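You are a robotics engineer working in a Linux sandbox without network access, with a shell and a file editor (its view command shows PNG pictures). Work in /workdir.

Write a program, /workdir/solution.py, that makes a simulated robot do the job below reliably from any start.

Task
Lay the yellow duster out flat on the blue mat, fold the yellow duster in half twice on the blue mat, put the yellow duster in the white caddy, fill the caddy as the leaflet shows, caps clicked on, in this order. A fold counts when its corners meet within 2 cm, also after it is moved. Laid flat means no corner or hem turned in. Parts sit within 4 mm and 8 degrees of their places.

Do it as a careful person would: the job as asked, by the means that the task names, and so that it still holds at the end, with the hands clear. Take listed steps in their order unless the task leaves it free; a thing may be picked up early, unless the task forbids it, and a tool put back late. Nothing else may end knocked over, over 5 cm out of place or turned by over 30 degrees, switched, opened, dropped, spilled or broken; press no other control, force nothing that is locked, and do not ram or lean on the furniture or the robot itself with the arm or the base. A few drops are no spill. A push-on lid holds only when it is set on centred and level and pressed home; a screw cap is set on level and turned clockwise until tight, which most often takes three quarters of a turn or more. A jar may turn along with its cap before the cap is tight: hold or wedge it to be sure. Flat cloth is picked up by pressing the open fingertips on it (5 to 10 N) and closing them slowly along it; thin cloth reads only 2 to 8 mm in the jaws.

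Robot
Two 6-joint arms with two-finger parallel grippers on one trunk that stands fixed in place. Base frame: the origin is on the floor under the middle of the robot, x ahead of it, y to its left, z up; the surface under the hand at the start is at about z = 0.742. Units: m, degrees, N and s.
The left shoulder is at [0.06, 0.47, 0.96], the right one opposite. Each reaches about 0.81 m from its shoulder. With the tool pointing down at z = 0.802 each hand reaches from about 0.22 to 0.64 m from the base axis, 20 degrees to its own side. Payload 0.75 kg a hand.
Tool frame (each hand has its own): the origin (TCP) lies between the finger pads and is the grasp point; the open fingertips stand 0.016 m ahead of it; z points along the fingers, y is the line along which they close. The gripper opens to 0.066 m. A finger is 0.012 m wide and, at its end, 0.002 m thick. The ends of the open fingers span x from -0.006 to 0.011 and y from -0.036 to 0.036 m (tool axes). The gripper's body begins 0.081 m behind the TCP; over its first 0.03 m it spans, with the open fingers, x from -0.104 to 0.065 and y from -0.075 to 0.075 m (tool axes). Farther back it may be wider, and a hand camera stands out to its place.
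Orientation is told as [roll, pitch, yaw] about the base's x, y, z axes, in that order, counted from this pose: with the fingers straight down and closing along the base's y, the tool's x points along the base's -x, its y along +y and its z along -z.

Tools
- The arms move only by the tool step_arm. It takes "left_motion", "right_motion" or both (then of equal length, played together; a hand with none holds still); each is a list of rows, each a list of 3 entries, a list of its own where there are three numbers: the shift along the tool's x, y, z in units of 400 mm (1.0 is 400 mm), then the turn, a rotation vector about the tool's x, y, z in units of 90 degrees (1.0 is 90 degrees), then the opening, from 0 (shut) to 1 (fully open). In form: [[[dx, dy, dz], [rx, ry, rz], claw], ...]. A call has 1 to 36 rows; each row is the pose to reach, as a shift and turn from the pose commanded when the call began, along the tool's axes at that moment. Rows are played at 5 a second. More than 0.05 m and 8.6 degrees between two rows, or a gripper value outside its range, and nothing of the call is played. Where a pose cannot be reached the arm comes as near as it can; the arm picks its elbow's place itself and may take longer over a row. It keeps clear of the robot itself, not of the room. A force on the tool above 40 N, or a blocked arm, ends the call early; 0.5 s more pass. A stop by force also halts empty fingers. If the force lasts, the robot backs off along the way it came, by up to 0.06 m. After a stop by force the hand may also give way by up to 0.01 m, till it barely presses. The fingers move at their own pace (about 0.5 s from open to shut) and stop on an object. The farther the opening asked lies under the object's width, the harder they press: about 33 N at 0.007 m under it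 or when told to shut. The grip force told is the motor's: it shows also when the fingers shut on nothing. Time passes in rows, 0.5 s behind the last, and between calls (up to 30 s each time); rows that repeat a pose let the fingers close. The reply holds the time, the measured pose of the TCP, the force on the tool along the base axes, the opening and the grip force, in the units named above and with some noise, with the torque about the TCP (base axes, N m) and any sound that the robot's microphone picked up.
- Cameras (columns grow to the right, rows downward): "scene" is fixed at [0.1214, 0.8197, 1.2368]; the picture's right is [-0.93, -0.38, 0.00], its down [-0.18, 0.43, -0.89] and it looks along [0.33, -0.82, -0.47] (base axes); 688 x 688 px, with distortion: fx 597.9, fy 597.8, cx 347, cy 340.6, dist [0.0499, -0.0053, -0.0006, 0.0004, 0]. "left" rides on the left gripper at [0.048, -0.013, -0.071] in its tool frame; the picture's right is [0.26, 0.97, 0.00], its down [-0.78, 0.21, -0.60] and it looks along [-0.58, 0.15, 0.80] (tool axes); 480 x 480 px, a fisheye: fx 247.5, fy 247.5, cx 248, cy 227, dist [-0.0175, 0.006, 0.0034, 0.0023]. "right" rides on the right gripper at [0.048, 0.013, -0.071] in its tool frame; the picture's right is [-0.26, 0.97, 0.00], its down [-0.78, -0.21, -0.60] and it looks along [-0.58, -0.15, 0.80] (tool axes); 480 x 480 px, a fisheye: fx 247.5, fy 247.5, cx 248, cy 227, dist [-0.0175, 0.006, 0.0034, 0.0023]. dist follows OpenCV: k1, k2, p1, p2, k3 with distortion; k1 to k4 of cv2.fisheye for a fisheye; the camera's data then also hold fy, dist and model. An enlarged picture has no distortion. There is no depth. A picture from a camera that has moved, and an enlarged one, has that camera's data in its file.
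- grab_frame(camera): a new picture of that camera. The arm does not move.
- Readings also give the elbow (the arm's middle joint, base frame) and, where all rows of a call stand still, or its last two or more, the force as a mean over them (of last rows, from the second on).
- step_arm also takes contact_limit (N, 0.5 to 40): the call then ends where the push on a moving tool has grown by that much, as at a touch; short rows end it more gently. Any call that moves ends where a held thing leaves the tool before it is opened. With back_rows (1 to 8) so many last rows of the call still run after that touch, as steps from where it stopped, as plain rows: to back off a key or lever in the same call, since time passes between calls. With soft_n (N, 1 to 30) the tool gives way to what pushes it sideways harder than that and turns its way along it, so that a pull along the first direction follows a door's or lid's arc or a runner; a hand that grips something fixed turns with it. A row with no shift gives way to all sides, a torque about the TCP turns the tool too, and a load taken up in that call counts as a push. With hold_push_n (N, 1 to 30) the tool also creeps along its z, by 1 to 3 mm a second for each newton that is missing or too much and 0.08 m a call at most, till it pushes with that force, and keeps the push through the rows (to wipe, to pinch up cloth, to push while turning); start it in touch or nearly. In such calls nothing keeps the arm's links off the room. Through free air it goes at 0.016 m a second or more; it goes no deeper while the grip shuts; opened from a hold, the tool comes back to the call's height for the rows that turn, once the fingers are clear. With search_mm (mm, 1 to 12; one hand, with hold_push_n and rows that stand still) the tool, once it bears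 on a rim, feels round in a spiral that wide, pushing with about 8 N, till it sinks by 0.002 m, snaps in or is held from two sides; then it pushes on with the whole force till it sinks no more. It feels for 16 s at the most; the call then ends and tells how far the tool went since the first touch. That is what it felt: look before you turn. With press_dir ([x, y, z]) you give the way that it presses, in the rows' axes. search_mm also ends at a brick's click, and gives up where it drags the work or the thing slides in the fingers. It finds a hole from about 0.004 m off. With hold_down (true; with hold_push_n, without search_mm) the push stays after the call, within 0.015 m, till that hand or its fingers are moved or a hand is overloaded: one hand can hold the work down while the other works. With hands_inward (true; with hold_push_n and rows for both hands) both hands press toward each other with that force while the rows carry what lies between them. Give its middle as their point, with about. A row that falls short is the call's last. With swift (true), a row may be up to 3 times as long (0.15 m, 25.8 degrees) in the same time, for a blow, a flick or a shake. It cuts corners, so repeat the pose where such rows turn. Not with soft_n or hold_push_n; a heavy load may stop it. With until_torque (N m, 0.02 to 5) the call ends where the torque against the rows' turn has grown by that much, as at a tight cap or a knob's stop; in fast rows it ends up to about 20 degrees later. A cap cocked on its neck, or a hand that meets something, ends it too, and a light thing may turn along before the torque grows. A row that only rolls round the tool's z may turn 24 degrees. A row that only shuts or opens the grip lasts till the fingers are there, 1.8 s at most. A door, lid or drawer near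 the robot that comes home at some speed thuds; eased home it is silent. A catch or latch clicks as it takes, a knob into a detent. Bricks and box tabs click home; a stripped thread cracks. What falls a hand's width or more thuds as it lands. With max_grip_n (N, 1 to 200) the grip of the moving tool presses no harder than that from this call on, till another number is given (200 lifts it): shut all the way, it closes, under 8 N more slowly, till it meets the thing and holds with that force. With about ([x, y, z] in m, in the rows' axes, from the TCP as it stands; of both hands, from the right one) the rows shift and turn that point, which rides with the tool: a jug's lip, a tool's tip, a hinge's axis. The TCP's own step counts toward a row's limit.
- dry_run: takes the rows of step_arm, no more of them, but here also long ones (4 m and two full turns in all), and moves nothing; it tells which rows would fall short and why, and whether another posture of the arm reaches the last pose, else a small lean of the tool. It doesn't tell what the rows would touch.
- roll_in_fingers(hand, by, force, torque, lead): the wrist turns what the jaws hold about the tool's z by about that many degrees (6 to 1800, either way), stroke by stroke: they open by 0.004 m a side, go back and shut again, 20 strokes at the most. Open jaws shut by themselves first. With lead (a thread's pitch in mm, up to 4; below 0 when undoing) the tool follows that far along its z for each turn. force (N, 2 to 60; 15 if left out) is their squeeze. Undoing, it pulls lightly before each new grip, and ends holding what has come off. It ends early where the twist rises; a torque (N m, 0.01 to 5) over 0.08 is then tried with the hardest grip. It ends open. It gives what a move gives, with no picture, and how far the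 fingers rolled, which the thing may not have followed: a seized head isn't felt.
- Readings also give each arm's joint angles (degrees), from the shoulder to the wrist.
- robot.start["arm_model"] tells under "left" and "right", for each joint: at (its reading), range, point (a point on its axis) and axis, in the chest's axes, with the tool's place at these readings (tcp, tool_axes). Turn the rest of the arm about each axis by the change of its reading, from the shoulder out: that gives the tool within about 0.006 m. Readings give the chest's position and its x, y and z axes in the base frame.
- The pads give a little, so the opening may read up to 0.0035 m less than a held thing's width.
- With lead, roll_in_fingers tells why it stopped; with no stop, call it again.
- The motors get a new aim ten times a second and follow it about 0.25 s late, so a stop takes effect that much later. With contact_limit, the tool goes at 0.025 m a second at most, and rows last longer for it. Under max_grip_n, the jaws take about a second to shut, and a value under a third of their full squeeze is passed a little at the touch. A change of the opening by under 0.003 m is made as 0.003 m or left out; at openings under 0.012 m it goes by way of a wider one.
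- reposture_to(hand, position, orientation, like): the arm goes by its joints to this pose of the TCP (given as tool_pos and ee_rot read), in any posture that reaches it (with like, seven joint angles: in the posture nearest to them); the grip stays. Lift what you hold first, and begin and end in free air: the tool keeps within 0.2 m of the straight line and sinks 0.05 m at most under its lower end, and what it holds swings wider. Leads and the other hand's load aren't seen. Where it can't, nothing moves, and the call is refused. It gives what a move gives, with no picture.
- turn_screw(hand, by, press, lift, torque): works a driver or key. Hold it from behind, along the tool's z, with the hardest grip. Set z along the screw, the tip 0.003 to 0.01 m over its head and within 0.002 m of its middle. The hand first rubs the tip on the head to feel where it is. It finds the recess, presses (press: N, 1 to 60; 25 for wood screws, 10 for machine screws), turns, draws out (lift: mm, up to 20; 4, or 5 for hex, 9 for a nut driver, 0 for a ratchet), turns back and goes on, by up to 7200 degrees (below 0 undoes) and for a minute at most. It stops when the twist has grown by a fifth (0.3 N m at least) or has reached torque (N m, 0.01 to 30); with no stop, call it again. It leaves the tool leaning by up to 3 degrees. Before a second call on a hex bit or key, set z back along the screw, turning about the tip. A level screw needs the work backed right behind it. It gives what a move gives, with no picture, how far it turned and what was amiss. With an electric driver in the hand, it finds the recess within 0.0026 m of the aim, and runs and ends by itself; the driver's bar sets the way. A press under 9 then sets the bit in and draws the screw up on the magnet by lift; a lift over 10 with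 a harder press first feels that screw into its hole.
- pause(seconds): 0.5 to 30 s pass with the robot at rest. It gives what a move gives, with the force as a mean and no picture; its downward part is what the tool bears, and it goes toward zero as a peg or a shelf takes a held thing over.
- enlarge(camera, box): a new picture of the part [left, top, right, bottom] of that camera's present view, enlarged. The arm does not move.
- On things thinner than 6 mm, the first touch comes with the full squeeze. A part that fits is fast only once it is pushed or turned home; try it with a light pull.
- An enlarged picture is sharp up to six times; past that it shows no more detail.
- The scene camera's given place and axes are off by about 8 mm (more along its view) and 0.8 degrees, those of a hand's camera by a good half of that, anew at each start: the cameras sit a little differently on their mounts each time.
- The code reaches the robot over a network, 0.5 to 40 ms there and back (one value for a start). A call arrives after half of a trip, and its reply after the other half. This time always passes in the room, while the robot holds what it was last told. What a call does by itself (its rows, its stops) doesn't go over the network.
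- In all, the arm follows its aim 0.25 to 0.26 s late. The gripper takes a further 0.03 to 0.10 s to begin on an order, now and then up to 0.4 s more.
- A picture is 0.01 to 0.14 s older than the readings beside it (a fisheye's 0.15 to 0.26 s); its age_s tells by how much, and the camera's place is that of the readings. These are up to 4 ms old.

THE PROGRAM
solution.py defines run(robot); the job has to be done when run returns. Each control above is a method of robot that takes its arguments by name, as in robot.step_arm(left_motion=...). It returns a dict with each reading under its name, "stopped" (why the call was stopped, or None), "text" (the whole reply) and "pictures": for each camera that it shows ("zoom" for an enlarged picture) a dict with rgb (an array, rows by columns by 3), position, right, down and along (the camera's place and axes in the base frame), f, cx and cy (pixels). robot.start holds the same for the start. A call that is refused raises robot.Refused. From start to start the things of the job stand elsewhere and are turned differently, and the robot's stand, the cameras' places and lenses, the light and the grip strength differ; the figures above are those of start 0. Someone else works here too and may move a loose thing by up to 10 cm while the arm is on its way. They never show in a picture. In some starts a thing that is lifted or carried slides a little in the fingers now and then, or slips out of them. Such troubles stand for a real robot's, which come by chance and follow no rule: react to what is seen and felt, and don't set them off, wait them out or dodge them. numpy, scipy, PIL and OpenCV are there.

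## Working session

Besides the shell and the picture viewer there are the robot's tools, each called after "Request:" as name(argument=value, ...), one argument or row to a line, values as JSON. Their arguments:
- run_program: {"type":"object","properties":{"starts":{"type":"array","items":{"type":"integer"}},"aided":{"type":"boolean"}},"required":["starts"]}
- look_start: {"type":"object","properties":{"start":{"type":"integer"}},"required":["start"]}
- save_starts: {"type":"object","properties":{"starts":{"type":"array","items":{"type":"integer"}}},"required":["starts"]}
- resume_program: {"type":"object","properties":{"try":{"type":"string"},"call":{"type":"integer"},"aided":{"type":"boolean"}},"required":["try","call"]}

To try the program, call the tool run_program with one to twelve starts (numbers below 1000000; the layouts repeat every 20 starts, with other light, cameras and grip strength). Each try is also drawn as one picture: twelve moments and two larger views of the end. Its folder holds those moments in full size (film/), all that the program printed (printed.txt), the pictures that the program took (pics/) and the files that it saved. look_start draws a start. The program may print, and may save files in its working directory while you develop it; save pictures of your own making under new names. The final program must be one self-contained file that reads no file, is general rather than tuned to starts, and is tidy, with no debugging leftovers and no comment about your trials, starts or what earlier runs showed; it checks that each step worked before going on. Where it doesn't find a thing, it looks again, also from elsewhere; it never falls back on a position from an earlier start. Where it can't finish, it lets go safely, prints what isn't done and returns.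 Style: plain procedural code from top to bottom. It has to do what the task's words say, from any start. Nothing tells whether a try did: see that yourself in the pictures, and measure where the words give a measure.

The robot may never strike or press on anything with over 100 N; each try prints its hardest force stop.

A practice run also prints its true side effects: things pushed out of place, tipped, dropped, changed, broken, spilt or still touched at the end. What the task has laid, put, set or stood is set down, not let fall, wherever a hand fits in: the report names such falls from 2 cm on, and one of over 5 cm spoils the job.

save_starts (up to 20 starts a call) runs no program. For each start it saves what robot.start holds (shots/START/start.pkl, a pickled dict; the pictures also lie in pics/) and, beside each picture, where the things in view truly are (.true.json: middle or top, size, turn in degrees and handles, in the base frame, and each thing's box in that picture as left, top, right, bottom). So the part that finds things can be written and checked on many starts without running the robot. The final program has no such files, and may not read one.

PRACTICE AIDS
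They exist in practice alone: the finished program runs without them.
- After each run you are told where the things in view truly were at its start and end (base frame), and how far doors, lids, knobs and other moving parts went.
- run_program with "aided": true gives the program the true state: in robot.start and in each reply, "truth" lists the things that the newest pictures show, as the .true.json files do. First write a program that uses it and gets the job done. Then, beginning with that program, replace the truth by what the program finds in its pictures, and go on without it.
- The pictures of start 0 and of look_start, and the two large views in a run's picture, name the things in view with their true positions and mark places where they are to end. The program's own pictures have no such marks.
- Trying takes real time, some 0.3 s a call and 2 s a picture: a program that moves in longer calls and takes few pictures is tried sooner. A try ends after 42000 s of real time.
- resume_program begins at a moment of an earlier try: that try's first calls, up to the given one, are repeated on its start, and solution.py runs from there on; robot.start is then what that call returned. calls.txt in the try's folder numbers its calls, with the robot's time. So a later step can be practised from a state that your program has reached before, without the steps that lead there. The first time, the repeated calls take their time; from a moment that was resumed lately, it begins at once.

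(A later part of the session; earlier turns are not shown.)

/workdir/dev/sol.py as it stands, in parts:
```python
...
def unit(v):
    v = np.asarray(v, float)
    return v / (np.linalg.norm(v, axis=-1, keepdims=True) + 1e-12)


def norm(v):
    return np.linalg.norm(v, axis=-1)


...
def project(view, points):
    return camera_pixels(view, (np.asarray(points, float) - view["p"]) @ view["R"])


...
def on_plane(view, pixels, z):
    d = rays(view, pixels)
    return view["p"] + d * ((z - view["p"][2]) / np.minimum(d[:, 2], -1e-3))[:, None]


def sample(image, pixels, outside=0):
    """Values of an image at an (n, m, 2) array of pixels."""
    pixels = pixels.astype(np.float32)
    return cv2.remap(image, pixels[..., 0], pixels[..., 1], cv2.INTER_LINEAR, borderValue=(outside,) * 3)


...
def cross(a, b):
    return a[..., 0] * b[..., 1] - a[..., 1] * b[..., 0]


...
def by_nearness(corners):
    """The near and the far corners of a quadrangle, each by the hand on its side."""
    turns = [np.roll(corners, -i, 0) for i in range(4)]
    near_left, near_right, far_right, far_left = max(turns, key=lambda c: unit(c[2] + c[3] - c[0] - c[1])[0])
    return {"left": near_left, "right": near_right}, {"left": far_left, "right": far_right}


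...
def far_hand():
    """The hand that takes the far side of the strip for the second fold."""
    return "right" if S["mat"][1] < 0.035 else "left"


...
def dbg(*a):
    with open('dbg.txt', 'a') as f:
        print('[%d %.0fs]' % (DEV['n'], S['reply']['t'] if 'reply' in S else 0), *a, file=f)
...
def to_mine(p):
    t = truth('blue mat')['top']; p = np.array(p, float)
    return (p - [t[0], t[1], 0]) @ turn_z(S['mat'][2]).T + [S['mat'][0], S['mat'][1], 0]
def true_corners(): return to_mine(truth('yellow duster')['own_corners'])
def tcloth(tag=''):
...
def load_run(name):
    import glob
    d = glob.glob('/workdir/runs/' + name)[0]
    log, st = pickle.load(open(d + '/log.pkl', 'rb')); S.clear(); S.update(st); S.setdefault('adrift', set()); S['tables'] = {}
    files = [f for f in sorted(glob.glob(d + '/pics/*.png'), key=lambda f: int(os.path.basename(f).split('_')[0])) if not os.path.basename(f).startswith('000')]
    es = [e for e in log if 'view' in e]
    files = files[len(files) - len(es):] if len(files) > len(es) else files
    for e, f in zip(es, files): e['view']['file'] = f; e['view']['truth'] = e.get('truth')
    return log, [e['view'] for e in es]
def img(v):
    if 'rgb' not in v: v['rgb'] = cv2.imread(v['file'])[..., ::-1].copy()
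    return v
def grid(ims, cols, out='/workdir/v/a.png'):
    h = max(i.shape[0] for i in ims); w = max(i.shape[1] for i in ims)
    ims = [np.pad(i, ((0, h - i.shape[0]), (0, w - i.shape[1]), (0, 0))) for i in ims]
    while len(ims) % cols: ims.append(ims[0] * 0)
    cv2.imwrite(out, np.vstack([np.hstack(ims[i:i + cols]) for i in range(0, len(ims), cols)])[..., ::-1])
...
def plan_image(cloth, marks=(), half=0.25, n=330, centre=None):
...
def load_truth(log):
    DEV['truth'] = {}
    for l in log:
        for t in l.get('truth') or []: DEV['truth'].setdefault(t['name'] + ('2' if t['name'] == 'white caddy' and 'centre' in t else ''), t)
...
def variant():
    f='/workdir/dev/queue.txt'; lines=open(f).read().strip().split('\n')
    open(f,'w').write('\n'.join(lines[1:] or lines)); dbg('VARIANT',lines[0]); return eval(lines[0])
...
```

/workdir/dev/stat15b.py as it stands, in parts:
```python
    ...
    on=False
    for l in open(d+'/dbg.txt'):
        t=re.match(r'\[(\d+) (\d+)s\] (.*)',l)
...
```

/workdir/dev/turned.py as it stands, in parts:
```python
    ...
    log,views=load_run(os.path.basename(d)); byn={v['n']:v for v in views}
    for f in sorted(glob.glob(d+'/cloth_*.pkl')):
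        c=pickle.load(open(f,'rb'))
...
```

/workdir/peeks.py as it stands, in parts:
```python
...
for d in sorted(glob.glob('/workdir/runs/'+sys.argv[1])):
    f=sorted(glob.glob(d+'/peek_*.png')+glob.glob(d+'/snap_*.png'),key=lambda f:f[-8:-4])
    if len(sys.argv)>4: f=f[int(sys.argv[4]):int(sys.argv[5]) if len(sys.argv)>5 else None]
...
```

```bash
cd /workdir && cat > dev/plyshow.py <<'E'
import sys,glob,os,re
sys.path.insert(0,'/workdir/dev')
from sol import *
# plan views of close-ups: plyshow.py pattern tag camera n cols [skip]; true corners digits 1..4 = bottom..top
pat,tag,cam,n,cols=sys.argv[1],sys.argv[2],sys.argv[3],int(sys.argv[4]),int(sys.argv[5]); skip=int(sys.argv[6]) if len(sys.argv)>6 else 0
first=os.environ.get('FIRST'); ims=[]
for d in sorted(sum([glob.glob('/workdir/runs/'+p) for p in pat.split(',')],[])):
    log,views=load_run(os.path.basename(d)); load_truth(log)
    orders=[(int(m[1]),eval(m[2])) for m in re.finditer(r'\[(\d+) \d+s\] ORDER (.*)',open(d+'/dbg.txt').read())]; last=-99
    for v in views:
        if v.get('tag')==tag and cam in (v['camera'],'both'):
            skipit=first and v['n']-last<15; last=v['n']
            if skipit: continue
            img(v); C=to_mine([t for t in v['truth'] if t['name']=='yellow duster'][0]['own_corners'])[[o for k,o in orders if k<v['n']][-1]]
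            c,sides=v['at'],v['sides']; s=np.sign(sides[1][1]); g=np.linspace(0.07,-0.025,n)
            P=np.stack([*np.meshgrid(c[0]+g,c[1]-s*g[::-int(s)],indexing='ij'),np.full((n,n),c[2])],-1)
            im=np.ascontiguousarray(sample(v['rgb'],project(v,P)))
            px=lambda p:(int((P[0,0,1]-p[1])/0.095*n),int((P[0,0,0]-p[0])/0.095*n))
            if v['top'] is not None: cv2.drawMarker(im,px(v['top']),(255,0,0),0,11)
            for o in v['lower']: cv2.circle(im,px(o),4,(255,255,255),1)
            for i,p in enumerate(C):
                q=px(on_plane(v,project(v,p),c[2])[0]); cv2.circle(im,q,1,(0,0,0),-1); cv2.putText(im,str(i+1),(q[0]+2,q[1]-2),0,0.4,(0,0,0),1)
            cv2.putText(im,'%s n%d'%(d[-4:],v['n']),(3,12),0,0.42,(255,255,255),1); ims.append(im)
print(len(ims)); grid(ims[skip:skip+cols*(1300//n)],cols)
E
FIRST=1 python3 dev/plyshow.py '041_*' ply4 left 300 5; grep -h -A6 SIZET runs/041_start4{560,665,752,797}/dbg.txt | grep -E "SIZET|read|EVENT|stroked|STOP" | cut -c1-150 | head -30
```

```text
20
[216 289s] SIZET True [187, 161, np.float64(0.277)] [0. 8.]
[218 294s] read r [333.0, -248.0] [[347.0, -238.0]]
[223 299s] stroked ('r', [13.0, 10.0], [-0.0, 0.0], -1, 0)
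[225 301s] read r [346.0, -239.0] [[362.0, -224.0], [365.0, -222.0]]
[573 826s] SIZET True [166, 171, np.float64(0.261)] [-16.  11.]
[573 826s] EVENT False
[218 312s] SIZET True [175, 161, np.float64(0.272)] [ -1. -10.]
[220 317s] read r [333.0, -166.0] []
[226 324s] stroked ('r', [15.0, -13.0], [0.0, -1.0], -1, 0)
[228 325s] read r [348.0, -174.0] []
[452 667s] SIZET True [177, 161, np.float64(0.272)] [ 2. 11.]
[454 672s] read r [342.0, -140.0] [[330.0, -155.0]]
[458 677s] stroked ('r', [-12.0, -15.0], [-0.0, -1.0], 0, 1)
[460 678s] read r [331.0, -171.0] [[314.0, -166.0], [326.0, -155.0]]
[222 309s] SIZET True [175, 164, np.float64(0.272)] [ 3. 20.]
[224 313s] read r [334.0, -134.0] []
[229 319s] stroked ('r', [14.0, -14.0], [-0.0, -0.0], -1, 0)
[231 321s] read r [347.0, -146.0] []
[488 689s] SIZET True [172, 157, np.float64(0.25)] [-5.  7.]
[490 695s] read r [304.0, -159.0] [[296.0, -164.0]]
[494 699s] stroked ('r', [-8.0, -5.0], [0.0, -0.0], -1, 1)
[496 701s] read r [297.0, -166.0] [[301.0, -186.0], [290.0, -175.0], [289.0, -164.0]]
[214 306s] SIZET True [168, 169, np.float64(0.275)] [ 1. 17.]
[216 311s] read r [383.0, -279.0] []
[221 316s] stroked ('r', [14.0, -14.0], [-0.0, 0.0], 1, 0)
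[223 318s] read r [399.0, -292.0] []
[466 666s] SIZET True [173, 166, np.float64(0.279)] [-2. 20.]
[466 666s] EVENT False
```

View /workdir/v/a.png

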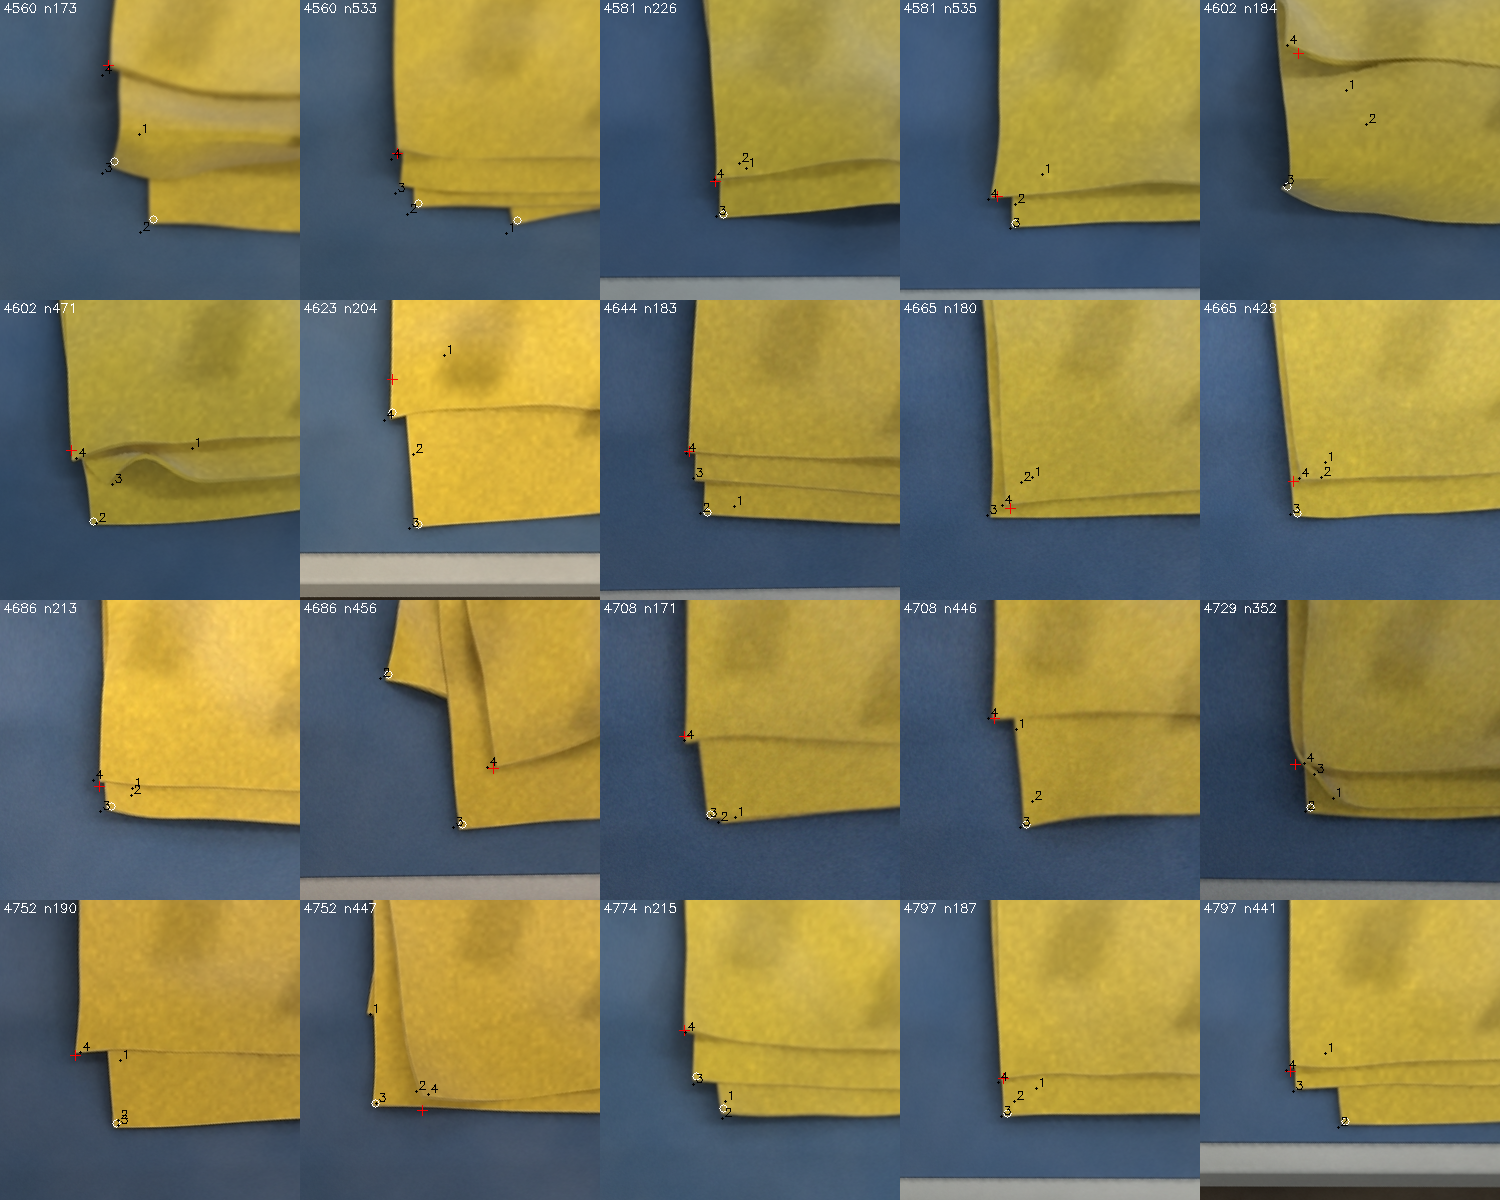

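```bash
cd /workdir && cat > dev/pk1.py <<'E'
import sys,glob,os,re
sys.path.insert(0,'/workdir/dev')
from sol import *
pat,tag,n,cols=sys.argv[1],sys.argv[2],int(sys.argv[3]),int(sys.argv[4]); ims=[]
for d in sorted(glob.glob('/workdir/runs/'+pat)):
    log,views=load_run(os.path.basename(d)); load_truth(log)
    orders=[(int(m[1]),eval(m[2])) for m in re.finditer(r'\[(\d+) \d+s\] ORDER (.*)',open(d+'/dbg.txt').read())]
    for f in sorted(glob.glob(d+'/cloth_*.pkl')):
        c=pickle.load(open(f,'rb'))
        if c['tag']!=tag: continue
        c['views']=[img(v) for v in views if v['n'] in c['views']]; k=c['views'][0]['n']
        C=c.pop('true')[[o for m,o in orders if m<k][-1]]; c['tips']=[]; o=c['outline']; c['outline']=o[:0]
        im=plan_image(c,(),0.11,n); ce=c['centre']
        for i,p in enumerate(C):
            q=(int((ce[1]+.11-p[1])/.22*n),int((ce[0]+.11-p[0])/.22*n)); cv2.circle(im,q,1,(0,0,0),-1); cv2.putText(im,str(i+1),(q[0]+2,q[1]-2),0,0.35,(255,0,0),1)
        near,far=by_nearness(c['box']); u=unit(near['left']-near['right']); w=unit(far['left']-near['left']); a=(o-near['right'])@u; b=(o-near['right'])@w
        ext=lambda s,lo,hi,t: np.ptp(t[(s>s.max()-hi)&(s<s.max()-lo)])*1000
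        cv2.putText(im,'%s n%d e2 %d,%d'%(d[-4:],k,*((C[2]-C[1])[:2]*1000)),(3,12),0,0.42,(255,255,255),1)
        cv2.putText(im,'x %d %d y %d %d'%(ext(a,.015,.03,b),ext(a,.11,.125,b),ext(-b,.02,.035,a),ext(-b,.07,.09,a)),(3,n-5),0,0.42,(255,255,255),1); ims.append(im)
grid(ims,cols)
E
python3 dev/pk1.py '041_*' fold2 300 5
```

```text
(no output)
```

View /workdir/v/a.png

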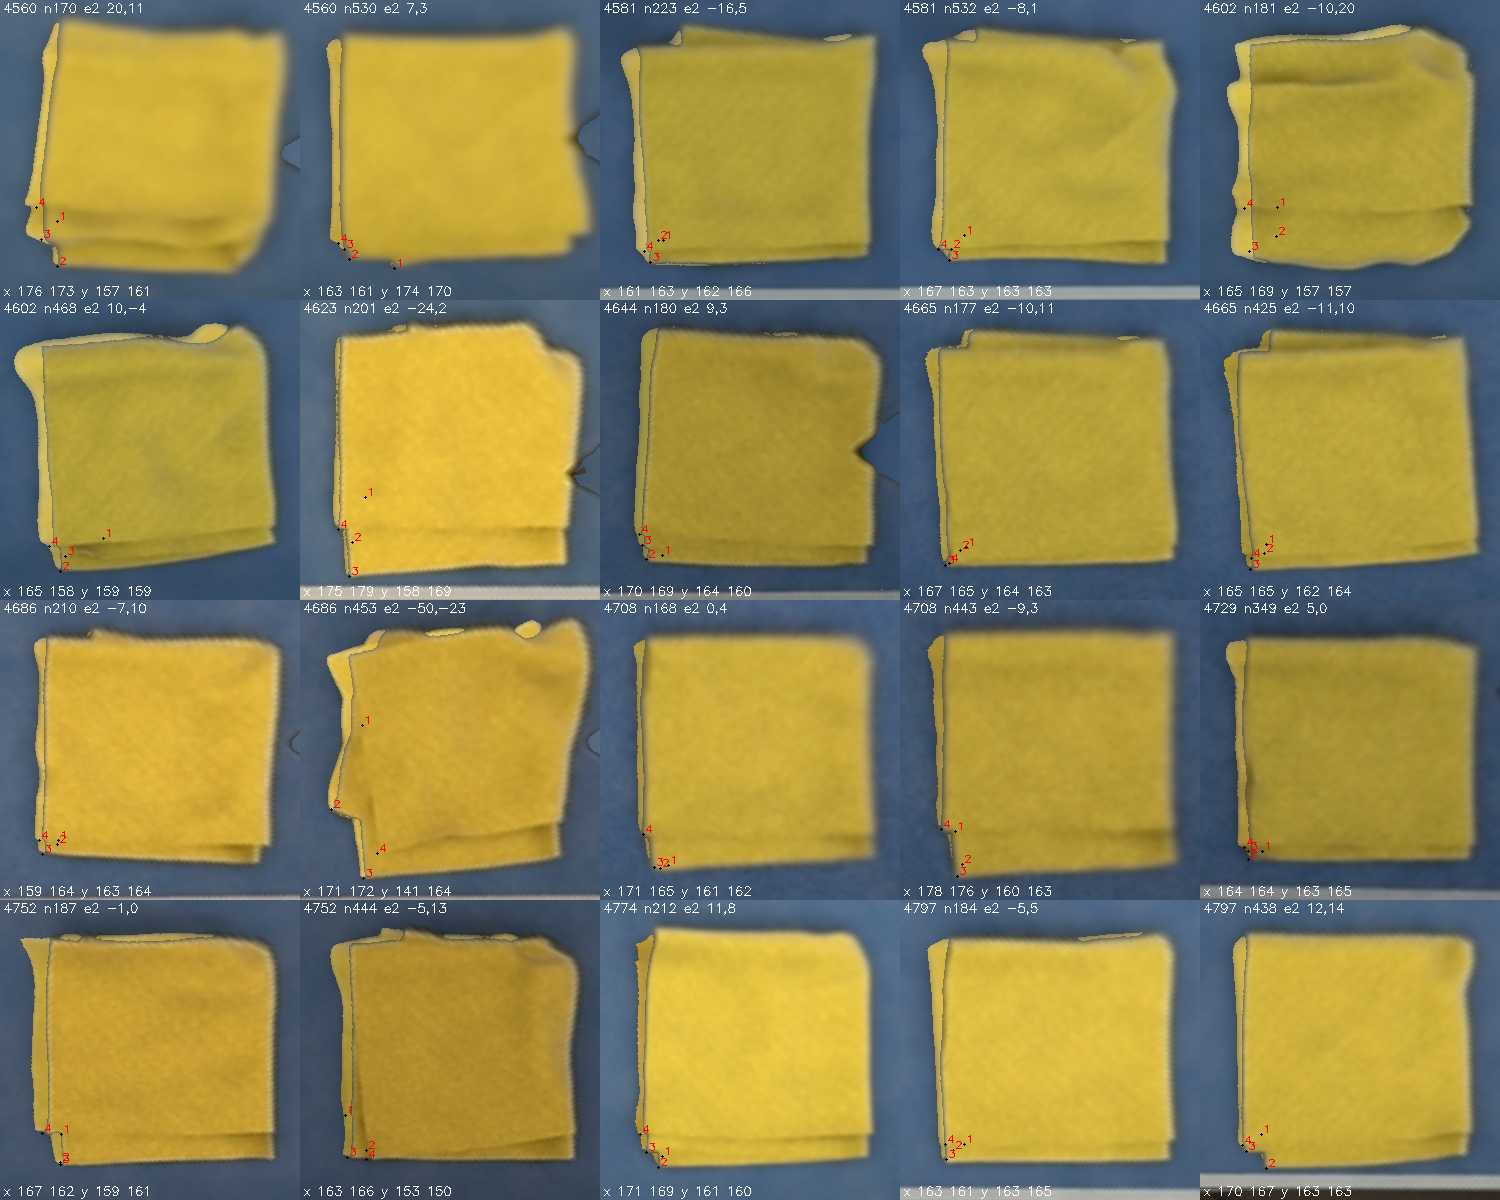

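```bash
cd /workdir && cat > dev/pk2.py <<'E'
import sys,glob,os,re
sys.path.insert(0,'/workdir/dev')
from sol import *
ims=[]
for d in sorted(glob.glob('/workdir/runs/'+sys.argv[1])):
    log,views=load_run(os.path.basename(d)); load_truth(log); txt=open(d+'/dbg.txt').read()
    orders=[(int(m[1]),eval(m[2])) for m in re.finditer(r'\[(\d+) \d+s\] ORDER (.*)',txt)]
    for f in sorted(glob.glob(d+'/cloth_*.pkl')):
        c=pickle.load(open(f,'rb'))
        if c['tag']!='strip': continue
        k=c['views'][0]; order=[o for m,o in orders if m<k][-1]; C=c['true'][order][:,:2]
        rest=txt[txt.index('[%d '%c['views'][1]):]; nip=eval('['+re.search(r'nip (.*)',rest)[1].replace(') (','),(')+']')
        F=np.array(eval(re.search(r'T FOLD2 [\d.]+ \[[^\]]*\] (.*)',rest)[1]))[order]
        u=unit(C[2]-C[1]); mid=(C[1]+C[2])/2; M=sorted(c['marks'],key=lambda m:m[0]); near,far=by_nearness(c['corners'])
        o=c['outline']; s=(o-mid)@u; t=cross(o-mid,u)
        sides=[[round(1000*fn(s[abs(t-x)<.01])) for x in (.03,.08,.12)] for fn in (np.min,np.max)]
        nip=sorted(nip,key=lambda x:x[0]==far_hand()[0])
        print(d[-4:],far_hand()[0],'N %.0f C %.0f'%tuple(1000*(m[:2]-mid)@u for m in M),'yaw',[x[2] for x in nip],'miss y',[x[5][1] for x in nip],'w',[round(x[3]*1000,1) for x in nip],'ends',sides,'e2',(F[2]-F[1])[:2])
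        c['views']=[img(v) for v in views if v['n'] in c['views']]; c['tips']=[]; ims.append(plan_image(c,c['marks'],0.18,300)[60:240])
grid(ims,5)
E
python3 dev/pk2.py '041_*'
```

```text
4560 r N -1 C -0 yaw [0, 0] miss y [9.0, -4.0] w [1.8, 11.0] ends [[-158, -159, -162], [160, 159, 162]] e2 [20 12]
4560 r N -1 C 7 yaw [1, 1] miss y [6.0, -2.0] w [2.8, 8.7] ends [[-159, -155, -157], [164, 165, 166]] e2 [7 4]
4581 l N 0 C -2 yaw [7, 0] miss y [-1.0, 6.0] w [3.2, 7.4] ends [[-160, -162, -163], [157, 159, 160]] e2 [-16   6]
4581 l N -0 C 2 yaw [6, -1] miss y [-7.0, 7.0] w [2.2, 7.4] ends [[-161, -159, -156], [157, 160, 162]] e2 [-8  2]
4602 l N 2 C -2 yaw [0, 0] miss y [-10.0, 4.0] w [2.0, 7.8] ends [[-158, -159, -160], [160, 160, 160]] e2 [-10  20]
4602 l N 7 C 6 yaw [3, 3] miss y [-6.0, 4.0] w [3.9, 8.2] ends [[-160, -158, -156], [164, 165, 167]] e2 [11 -4]
4623 r N 1 C -1 yaw [0, 0] miss y [8.0, -8.0] w [2.3, 10.3] ends [[-163, -160, -161], [158, 159, 163]] e2 [-25   2]
4644 r N -1 C 3 yaw [1, 1] miss y [7.0, -4.0] w [3.9, 8.3] ends [[-156, -155, -154], [160, 159, 162]] e2 [10  3]
4665 l N 1 C -1 yaw [-1, -1] miss y [-8.0, 7.0] w [4.9, 8.8] ends [[-161, -162, -163], [156, 156, 159]] e2 [-11  11]
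4665 l N 1 C 5 yaw [0, 0] miss y [-6.0, 7.0] w [3.9, 7.8] ends [[-161, -161, -160], [161, 159, 161]] e2 [-12  10]
4686 r N 0 C 2 yaw [0, 0] miss y [6.0, -8.0] w [2.2, 9.0] ends [[-161, -159, -157], [160, 159, 158]] e2 [-7 11]
4686 r N 5 C -1 yaw [-2, -2] miss y [7.0, -8.0] w [0.0, 8.8] ends [[-159, -157, -159], [156, 155, 158]] e2 [-51 -24]
4708 r N 1 C 3 yaw [0, 0] miss y [5.0, -4.0] w [2.5, 7.6] ends [[-162, -159, -159], [161, 161, 162]] e2 [1 4]
4708 r N 1 C 3 yaw [-1, -1] miss y [7.0, -5.0] w [2.2, 9.7] ends [[-158, -156, -157], [160, 162, 164]] e2 [-9  4]
4729 r N -2 C 3 yaw [-1, -1] miss y [4.0, -2.0] w [3.0, 1.9] ends [[-158, -157, -156], [160, 160, 160]] e2 [6 0]
4752 l N 1 C 3 yaw [-1, -1] miss y [-6.0, 1.0] w [2.3, 8.9] ends [[-159, -158, -160], [159, 158, 162]] e2 [-2  0]
4752 l N 1 C 2 yaw [0, 0] miss y [-6.0, 3.0] w [2.4, 8.7] ends [[-161, -159, -158], [157, 156, 158]] e2 [-5 13]
4774 r N 0 C -3 yaw [1, 1] miss y [5.0, -5.0] w [2.4, 8.1] ends [[-163, -162, -161], [159, 159, 158]] e2 [11  9]
4797 r N -0 C 3 yaw [-1, -1] miss y [6.0, -4.0] w [4.0, 8.2] ends [[-162, -160, -160], [159, 160, 161]] e2 [-6  5]
4797 r N -0 C -2 yaw [-3, -3] miss y [6.0, -7.0] w [2.3, 2.0] ends [[-159, -157, -160], [158, 158, 159]] e2 [12 15]
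```

View /workdir/v/a.png

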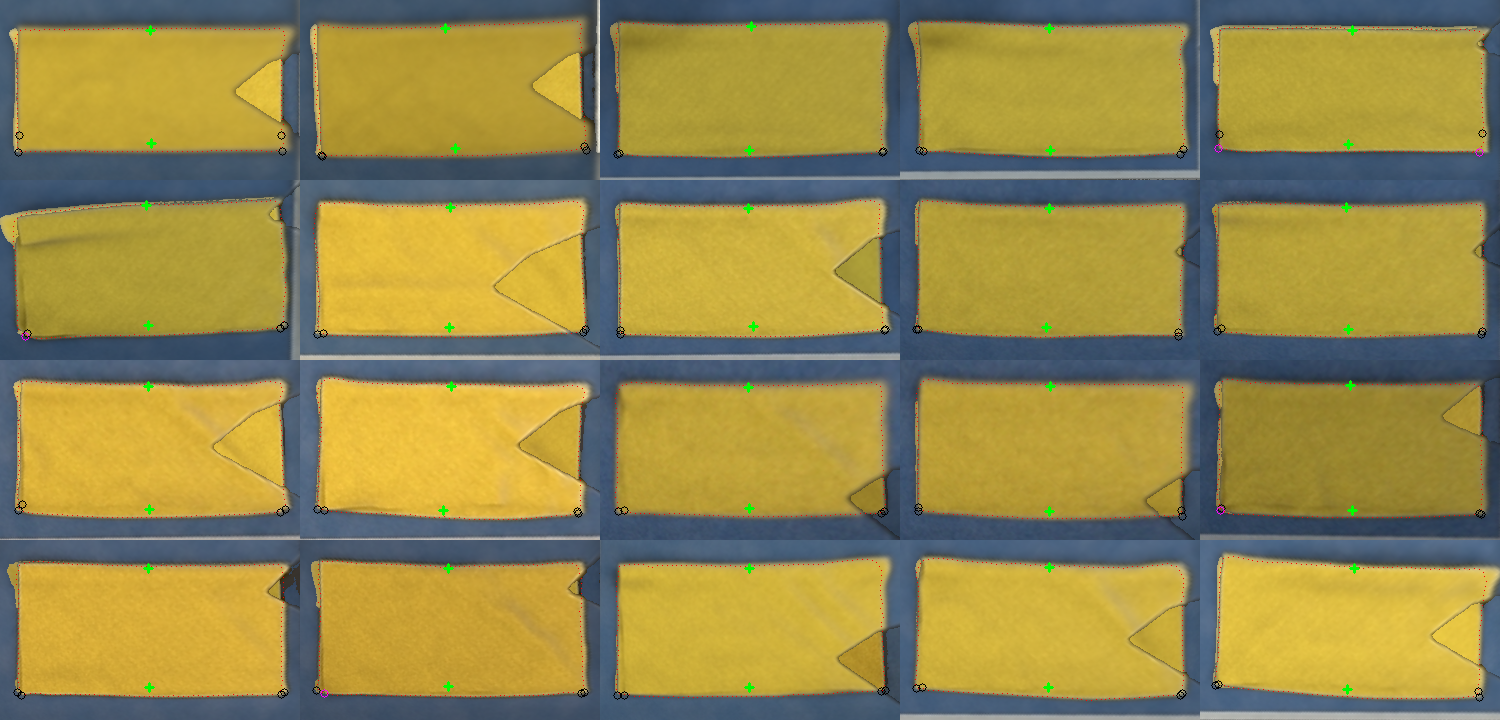

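```bash
cd /workdir && cat > dev/pk3.py <<'E'
import sys,glob,os,re
sys.path.insert(0,'/workdir/dev')
from sol import *
# pk3.py pattern(s) first_tag count size cols : the peeks from each peek with that tag on
ims=[]
for d in sum([sorted(glob.glob('/workdir/runs/'+p)) for p in sys.argv[1].split(',')],[]):
    txt=open(d+'/dbg.txt').read(); fs=sorted(glob.glob(d+'/peek_*.png')); ns=[int(f[-8:-4]) for f in fs]
    for m in re.finditer(r'\[(\d+) \d+s\] P '+sys.argv[2],txt):
        i=np.searchsorted(ns,int(m[1]))
        for f in fs[i:i+int(sys.argv[3])]:
            im=cv2.resize(cv2.imread(f)[...,::-1],(int(sys.argv[4]),)*2,interpolation=cv2.INTER_AREA).copy(); cv2.putText(im,d[-4:],(3,im.shape[0]-5),0,0.5,(255,0,0),1); ims.append(im)
grid(ims,int(sys.argv[5]))
E
python3 dev/pk3.py '041_*4581,041_*4665,041_*4644,041_*4729,041_*4797' lifted 3 270 6
```

```text
(no output)
```

View /workdir/v/a.png

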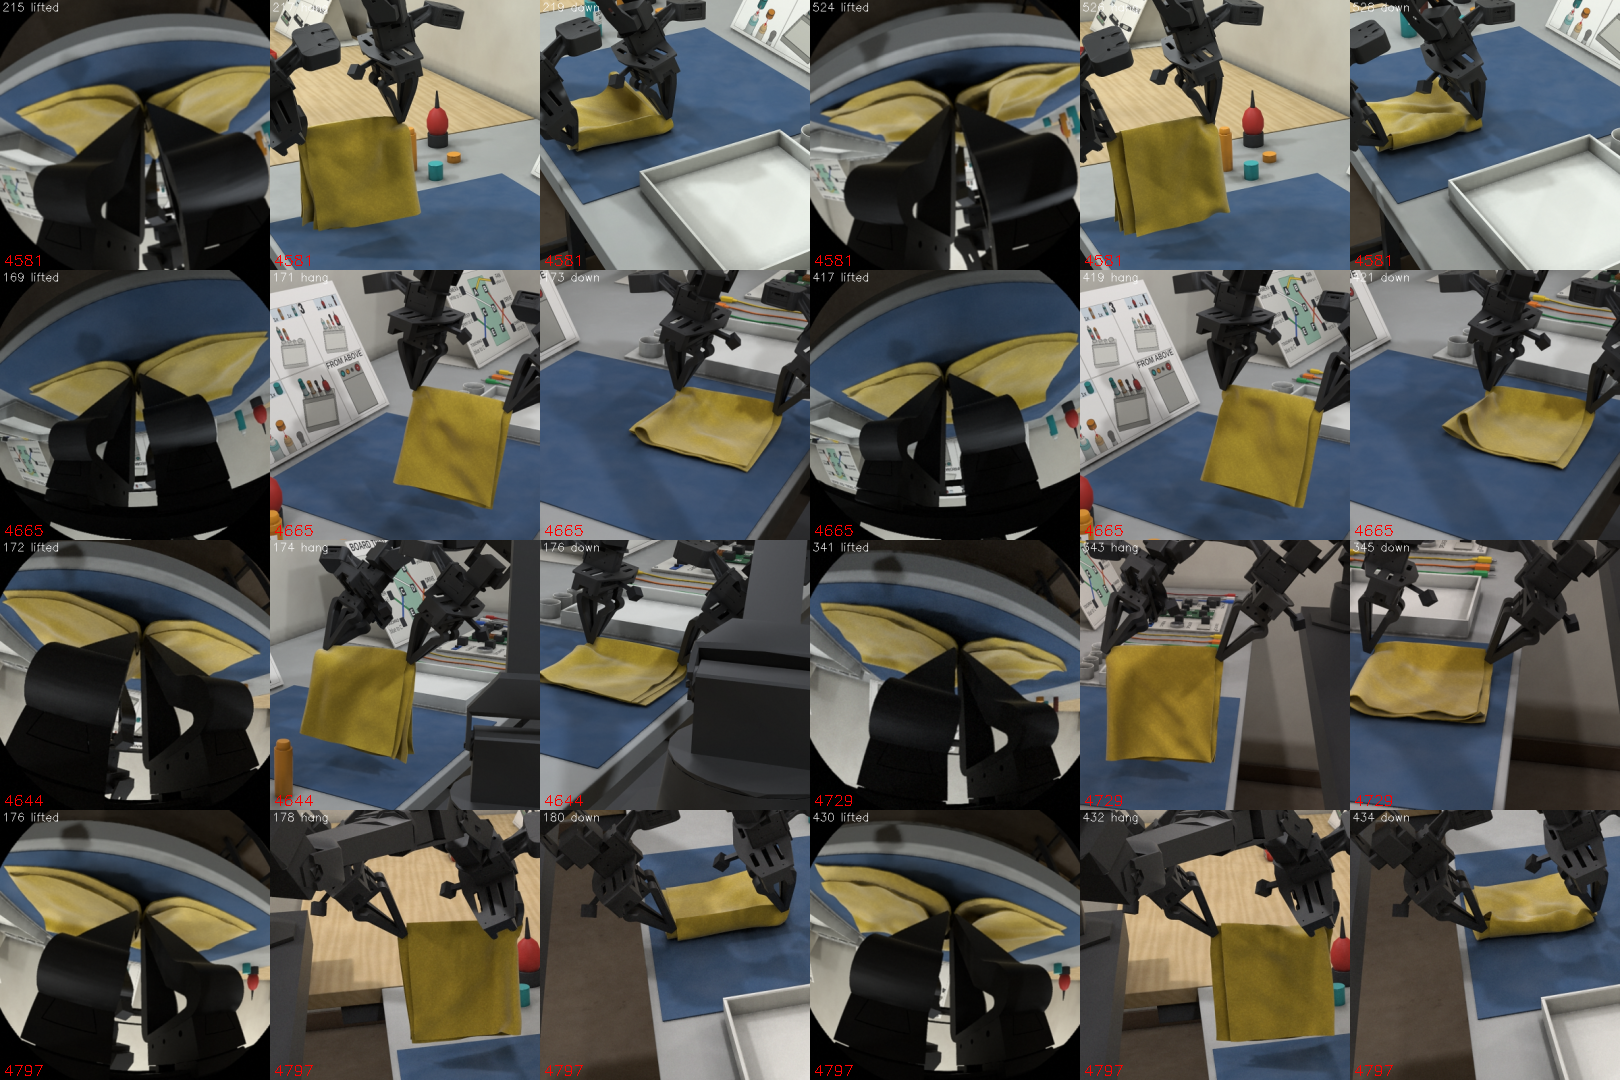

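```bash
cd /workdir && cat > dev/pk4.py <<'E'
import sys,glob,os,re,numpy as np
rows=[]
for d in sorted(glob.glob('/workdir/runs/'+sys.argv[1])):
    C0=None; pend=None; stage=''
    for l in open(d+'/dbg.txt'):
        t=re.match(r'\[(\d+) (\d+)s\] (.*)',l)
        if not t: continue
        n,s,r=t.groups()
        if r.startswith('ORDER'): order=eval(r[6:])
        if r.startswith('ROUND'): f=eval(r[r.index('{'):])['s_force']
        if r.startswith('SIZE'): stage=r[4]
        m=re.match(r'T (even\d|patted) ([\d.]+) (\[[^\]]*\]) (\[\[.*\]\])',r)
        if m:
            C=np.array(eval(m[4]))[order]
            if pend is not None and stage in '2T':
                u=pend/np.linalg.norm(pend); D=(C-C0)[:,:2]
                rows.append('%s %s f%g slide %s from %s along %s'%(d[-4:],stage,f,pend.astype(int),(C0[2]-C0[3])[:2],(D@u).round().astype(int)))
            pend=None; C0=C
        if r.startswith('stroked'): pend=np.array(eval(re.search(r'\[[^\]]*\]',r)[0]))
print('\n'.join(rows))
E
python3 dev/pk4.py '041_*'; grep -h -B3 -A3 STOP runs/041_*/dbg.txt | cut -c1-170 | head -40
```

```text
4560 2 f3.5 slide [4 0] from [20  0] along [ 23 -29  -9  34]
4560 2 f3.5 slide [-39  -8] from [-23  -4] along [ 0 20 26 44]
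4560 2 f3.5 slide [9 1] from [-4 -4] along [ 0 -1 -2  8]
4560 2 f3.5 slide [-20 -14] from [-14  -9] along [ 0  0 12 26]
4560 T f3.5 slide [13 10] from [-2  0] along [15 17 18 19]
4560 T f3.5 slide [17 16] from [-3  0] along [18 17 19 19]
4560 T f3.5 slide [-8  7] from [-3 -1] along [11 11  9 11]
4560 T f3.5 slide [-7  4] from [-1 -2] along [6 6 8 6]
4560 T f3.5 slide [ 8 13] from [-2 -1] along [4 4 4 4]
4560 2 f5.5 slide [10  0] from [-1 -2] along [-22 -11   3   7]
4560 2 f5.5 slide [-18 -22] from [-5 -4] along [ 3 24 31 34]
4560 2 f5.5 slide [7 1] from [-4 -1] along [0 0 6 9]
4581 2 f5.5 slide [10  0] from [-1  3] along [ 5  6 -8 -1]
4581 2 f5.5 slide [-11  -2] from [-8 -4] along [ 0 -1  4 11]
4581 T f5.5 slide [ 15 -13] from [3 6] along [18 18 18 18]
4581 T f5.5 slide [ 15 -13] from [3 6] along [14 15 15 15]
4581 T f5.5 slide [ 15 -13] from [3 6] along [6 5 5 8]
4581 T f5.5 slide [ 6 14] from [ 7 15] along [14 15 14 16]
4581 T f5.5 slide [ 6 11] from [ 7 13] along [ 9  9 13 13]
4581 2 f3.5 slide [11  0] from [1 5] along [12  7 -5  4]
4581 2 f3.5 slide [-9 -6] from [-8 -8] along [ 0  0  7 12]
4581 T f3.5 slide [ 15 -13] from [-2  1] along [19 19 19 20]
4581 T f3.5 slide [ 15 -13] from [1 5] along [16 17 17 16]
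4581 T f3.5 slide [ 27 -29] from [2 5] along [1 1 1 3]
4581 T f3.5 slide [ 28 -29] from [1 7] along [-1  0  3  1]
4581 T f3.5 slide [ 25 -31] from [4 7] along [0 0 0 0]
4602 2 f3.5 slide [17  0] from [17  0] along [ 35  -9 -17  31]
4602 2 f3.5 slide [-40   3] from [-31  -4] along [ 0 13  4 18]
4602 2 f3.5 slide [-25  -6] from [-17  -9] along [-1  7  6  6]
4602 2 f3.5 slide [-25  -7] from [-17  -7] along [1 1 5 7]
4602 2 f3.5 slide [-28  -5] from [-15  -7] along [0 1 1 2]
4602 2 f3.5 slide [-29  -8] from [-14  -7] along [0 0 2 2]
4602 T f3.5 slide [-24  -6] from [-16   3] along [24 16 14 26]
4602 T f3.5 slide [-18   5] from [-3  1] along [15 14 13 20]
4602 T f3.5 slide [-9 -3] from [ 3 -3] along [ 9  8  7 10]
4602 2 f5.5 slide [9 0] from [ 3 -2] along [ -1 -23  -5   6]
4602 2 f5.5 slide [-22  -7] from [ -8 -11] along [ 0  0  8 16]
4623 2 f5.5 slide [15  0] from [-2  8] along [ 33   4 -18  15]
4623 2 f5.5 slide [-28  -4] from [-35  -8] along [ 0  0 22 31]
4623 2 f5.5 slide [14  1] from [-26  -9] along [ 0  0  8 14]
4644 2 f3.5 slide [8 0] from [-5  0] along [-2 -6 10 13]
4644 2 f3.5 slide [-19  -6] from [-8 -2] along [ 0  4 15 21]
4644 T f3.5 slide [2 9] from [-3  7] along [8 7 8 7]
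4644 T f3.5 slide [-2  7] from [-3  8] along [6 6 6 6]
4644 T f3.5 slide [2 8] from [-3  8] along [7 6 7 7]
4644 T f3.5 slide [2 8] from [-2  7] along [5 3 3 6]
4665 2 f5.5 slide [7 0] from [0 3] along [  7   1 -13 -12]
4665 2 f5.5 slide [ 15 -14] from [-1  3] along [0 3 4 6]
4665 2 f5.5 slide [-5  7] from [-3  5] along [0 1 4 9]
4665 T f5.5 slide [ 15 -13] from [2 6] along [18 18 19 19]
4665 T f5.5 slide [ 15 -13] from [2 6] along [14 12 11 11]
4665 T f5.5 slide [ 15 -13] from [2 6] along [3 4 3 2]
4665 T f5.5 slide [ 15 -13] from [3 6] along [1 0 0 0]
4665 T f5.5 slide [ 15 -13] from [2 5] along [-1 -2 -1 -1]
4665 2 f3.5 slide [11  0] from [-3  5] along [  4   1 -14  -9]
4665 2 f3.5 slide [-10  -1] from [-8  1] along [0 0 1 8]
4665 T f3.5 slide [-12 -15] from [ 7 18] along [19 18 20 17]
4665 T f3.5 slide [-11  11] from [ 2 17] along [13 13  8  0]
4665 T f3.5 slide [  8 -12] from [ 1 23] along [11 11 10  7]
4665 T f3.5 slide [-8  4] from [ 3 21] along [8 7 7 4]
4686 2 f3.5 slide [-6 -4] from [-10  -2] along [0 1 2 7]
4686 T f3.5 slide [ 14 -14] from [ 0 18] along [18 18 17 18]
4686 T f3.5 slide [ 14 -14] from [-1 19] along [18 18 19 17]
4686 T f3.5 slide [ 14 -14] from [ 0 17] along [6 6 6 4]
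4686 T f3.5 slide [ 35 -20] from [ 2 17] along [ 1  6 11  0]
4686 T f3.5 slide [-14 -17] from [10  8] along [19 19 17 20]
4686 2 f5.5 slide [4 0] from [2 9] along [ 94  35 -21  -1]
4686 2 f5.5 slide [ 6 22] from [-18  10] along [ 0  0  0 16]
4686 2 f5.5 slide [1 6] from [-25  -5] along [0 0 0 3]
4686 T f5.5 slide [36 18] from [-23  11] along [ 9 13 13 12]
4686 T f5.5 slide [14  9] from [-22  13] along [0 0 0 0]
4686 T f5.5 slide [15  8] from [-22  13] along [0 0 0 0]
4686 T f5.5 slide [14  7] from [-22  13] along [0 0 0 0]
4686 T f5.5 slide [14  7] from [-22  13] along [0 0 0 0]
4708 2 f5.5 slide [11  0] from [-2  8] along [-14 -13 -15   7]
4708 2 f5.5 slide [-25  -8] from [-24  -8] along [ 0  3 18 27]
4708 2 f5.5 slide [-13  -7] from [-14  -8] along [ 0  4 13 15]
4708 2 f5.5 slide [-12  -5] from [-12  -6] along [ 1  1  1 13]
4708 T f5.5 slide [ 15 -13] from [-8 -1] along [18 19 18 19]
4708 T f5.5 slide [ 15 -13] from [-8  0] along [20 19 19 19]
4708 T f5.5 slide [ 15 -13] from [-8  0] along [12 12 11 11]
4708 T f5.5 slide [ 24 -32] from [-8  0] along [-1 -1  1 -2]
4708 2 f3.5 slide [4 0] from [-4  0] along [ 10  -7 -23   8]
4708 2 f3.5 slide [-33 -10] from [-35 -11] along [ 0  2 29 33]
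4708 2 f3.5 slide [-26 -17] from [-29 -18] along [ 0  0  3 32]
4729 2 f3.5 slide [4 0] from [-3  3] along [-2 -6 -5 -5]
4729 2 f3.5 slide [-14  -5] from [-3 -3] along [ 0  2  6 12]
4729 2 f3.5 slide [5 0] from [2 2] along [0 1 2 2]
4729 T f3.5 slide [-9  7] from [ 8 10] along [10  6 11  6]
4752 2 f5.5 slide [4 0] from [3 5] along [13 -4 -9 17]
4752 2 f5.5 slide [-21 -13] from [-23 -14] along [ 0  8 12 25]
4752 2 f5.5 slide [-10  -5] from [-12  -6] along [ 0  0  4 13]
4752 T f5.5 slide [ 14 -14] from [-2 18] along [19 18 18 18]
4752 T f5.5 slide [ 14 -14] from [-2 18] along [14 15 16 16]
4752 T f5.5 slide [ 32 -25] from [-3 17] along [0 2 5 2]
4752 T f5.5 slide [ 31 -25] from [ 0 16] along [1 1 2 0]
4752 T f5.5 slide [ 31 -25] from [ 1 15] along [-1  1  0  1]
4752 2 f3.5 slide [4 0] from [ 3 11] along [29  5 -4 -2]
4752 2 f3.5 slide [ 2 15] from [ 1 14] along [ 0 -1  5 12]
4752 2 f3.5 slide [-2  7] from [1 7] along [0 0 0 0]
4752 2 f3.5 slide [1 8] from [2 7] along [0 0 0 1]
4752 T f3.5 slide [-8 -5] from [ 0 13] along [ 9 10 11 11]
4752 T f3.5 slide [-4 -9] from [ 0 13] along [ 8  9 11  9]
4752 T f3.5 slide [-10  -6] from [-1 12] along [10 11  9 10]
4774 2 f3.5 slide [15  0] from [1 9] along [ -5 -12   4  18]
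4774 2 f3.5 slide [-20  -8] from [-13  -4] along [ 0  4 19 21]
4774 T f3.5 slide [ 15 -13] from [-10   1] along [18 18 17 18]
4774 T f3.5 slide [-14  -1] from [-10   2] along [15 14 15 15]
4774 T f3.5 slide [15  4] from [-10   0] along [16 15 15 15]
4774 T f3.5 slide [-39   1] from [-10   2] along [35 24 23 26]
4797 2 f5.5 slide [8 0] from [-1  7] along [  5   2 -12  -2]
4797 2 f5.5 slide [-11  -1] from [-11  -1] along [0 0 1 8]
4797 T f5.5 slide [ 14 -14] from [-2 15] along [19 19 18 18]
4797 T f5.5 slide [ 14 -14] from [-2 14] along [18 18 20 19]
4797 T f5.5 slide [ 14 -14] from [-2 13] along [6 6 4 4]
4797 T f5.5 slide [ 33 -22] from [-2 13] along [1 1 2 1]
4797 T f5.5 slide [ 33 -22] from [-1 12] along [0 0 0 0]
4797 2 f3.5 slide [4 0] from [-1  4] along [  5 -13 -15 -11]
4797 2 f3.5 slide [-16 -17] from [-5 -3] along [ 0  0 16 21]
[56 78s] STEP 2 laid 0.522 [416.0, 20.0, 428.0, 27.0] [1, 0, 1, 0] (0.5, [294, 284, 265, 291, 30, 425])
[56 78s] T step 0.5 [294, 284, 265, 291, 30, 425] [[343, 84, 8], [615, 194, 19], [364, 64, 1], [437, -191, 1]]
[60 88s] nip ('l', 28, -95, 0.0016, 22.3, [-3.0, 2.0, -7.0]) ('r', 23, 10, 0.0021, 22.2, [-2.0, -4.0, -9.0])
[64 94s] STOP stopped in row 7 (left hand): the force on the tool changed by as much as was asked; the commanded pose now lies on the row's line, as far along as the tool
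[64 96s] taut 0.257
[67 101s] laid 0.0 (0.0014, [1.0, 2.0, 1.0]) (0.0021, [-1.0, -1.0, 1.0])
[72 106s] STEP 3 laid 0.874 [291.0, 315.0, 248.0, 312.0] [1, 1, 0, 0] (0.84, [301, 255, 316, 196, 357, 403])
--
[271 361s] T step 0.22 [19, 77, 21, 75, 85, 64] [[522, -72, 31], [522, -78, 13], [489, -147, 12], [486, -129, 1]]
[274 369s] nip ('l', 30, -43, 0.0028, 21.6, [4.0, 11.0, -12.0]) ('r', 25, -5, 0.0028, 21.1, [-6.0, -4.0, -12.0])
[275 370s] lean 20 0 0.028
[278 375s] STOP stopped in row 7 (right hand): the force on the tool changed by as much as was asked; the commanded pose now lies on the row's line, as far along as the t
[278 377s] taut 0.176
[281 382s] laid 0.0 (0.0023, [2.0, 2.0, 0.0]) (0.0025, [2.0, -2.0, 2.0])
[286 388s] STEP 2 laid 0.234 [172.0, 165.0, 126.0, 128.0] [0, 1, 1, 1] (0.23, [93, 50, 42, 31, 57, 65])
[286 388s] T step 0.23 [93, 50, 42, 31, 57, 65] [[474, -6, 7], [561, 26, 6], [531, -14, 6], [498, 13, 1]]
[290 396s] nip ('l', 38, -71, 0.0039, 21.5, [-6.0, 5.0, -14.0]) ('r', 43, 84, 0.0035, 21.7, [-8.0, -5.0, -12.0])
[291 398s] lean 35 1 0.024
[294 402s] STOP stopped in row 5 (right hand): the force on the tool changed by as much as was asked; the commanded pose now lies on the row's line, as far along as the t
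[294 404s] taut 0.118
[296 406s] lean 30 1 0.022
[297 409s] laid 0.0 (0.0039, [3.0, 2.0, 0.0]) (0.0035, [2.0, -2.0, 2.0])
[302 415s] STEP 3 laid 0.328 [279.0, 108.0, 198.0, 182.0] [1, 0, 0, 0] (0.3, [181, 45, 169, 49, 137, 214])
[302 415s] T step 0.3 [181, 45, 169, 49, 137, 214] [[443, -111, 9], [571, 17, 13], [544, -18, 5], [451, -159, 3]]
[306 424s] nip ('l', 40, -13, 0.0018, 22.4, [-5.0, 7.0, -14.0]) ('r', 18, -9, 0.0, 13.7, [-4.0, -2.0, -7.0])
[307 424s] STOP stopped in row 3 (right hand): the held thing left the tool; the commanded pose is now the measured one
[312 432s] nip ('r', 18, -9, 0.0023, 22.1, [-5.0, -3.0, -12.0])
[316 438s] STOP stopped in row 10 (left hand): the force on the tool changed by as much as was asked; the commanded pose now lies on the row's line, as far along as the t
[316 440s] taut 0.274
[319 445s] laid 0.0 (0.0018, [3.0, 5.0, 1.0]) (0.0021, [3.0, -4.0, 3.0])
[327 453s] STEP 4 laid 0.389 [354.0, 142.0, 302.0, 20.0] [1, 1, 1, 1] (0.37, [267, 54, 286, 64, 303, 242])
--
[342 483s] STEP 5 laid 0.421 [199.0, 169.0, 300.0, 148.0] [1, 1, 0, 0] (0.39, [234, 117, 193, 63, 232, 225])
[342 483s] T step 0.39 [234, 117, 193, 63, 232, 225] [[391, -43, 1], [575, 101, 6], [481, 171, 3], [367, 16, 1]]
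[346 492s] nip ('l', 25, -88, 0.0025, 22.7, [1.0, 5.0, -9.0]) ('r', 18, -18, 0.0023, 22.1, [-4.0, -1.0, -9.0])
[350 498s] STOP stopped in row 7 (left hand): the force on the tool changed by as much as was asked; the commanded pose now lies on the row's line, as far along as the to
[350 500s] taut 0.269
[353 505s] laid 0.0 (0.0023, [1.0, 1.0, 2.0]) (0.0023, [1.0, 0.0, 1.0])
[358 510s] STEP 6 laid 0.528 [314.0, 139.0, 296.0, 161.0] [0, 1, 0, 0] (0.48, [311, 21, 310, 16, 325, 296])
[358 510s] T step 0.48 [311, 21, 310, 16, 325, 296] [[492, -179, 2], [483, 132, 1], [497, 146, 9], [488, -164, 6]]
```

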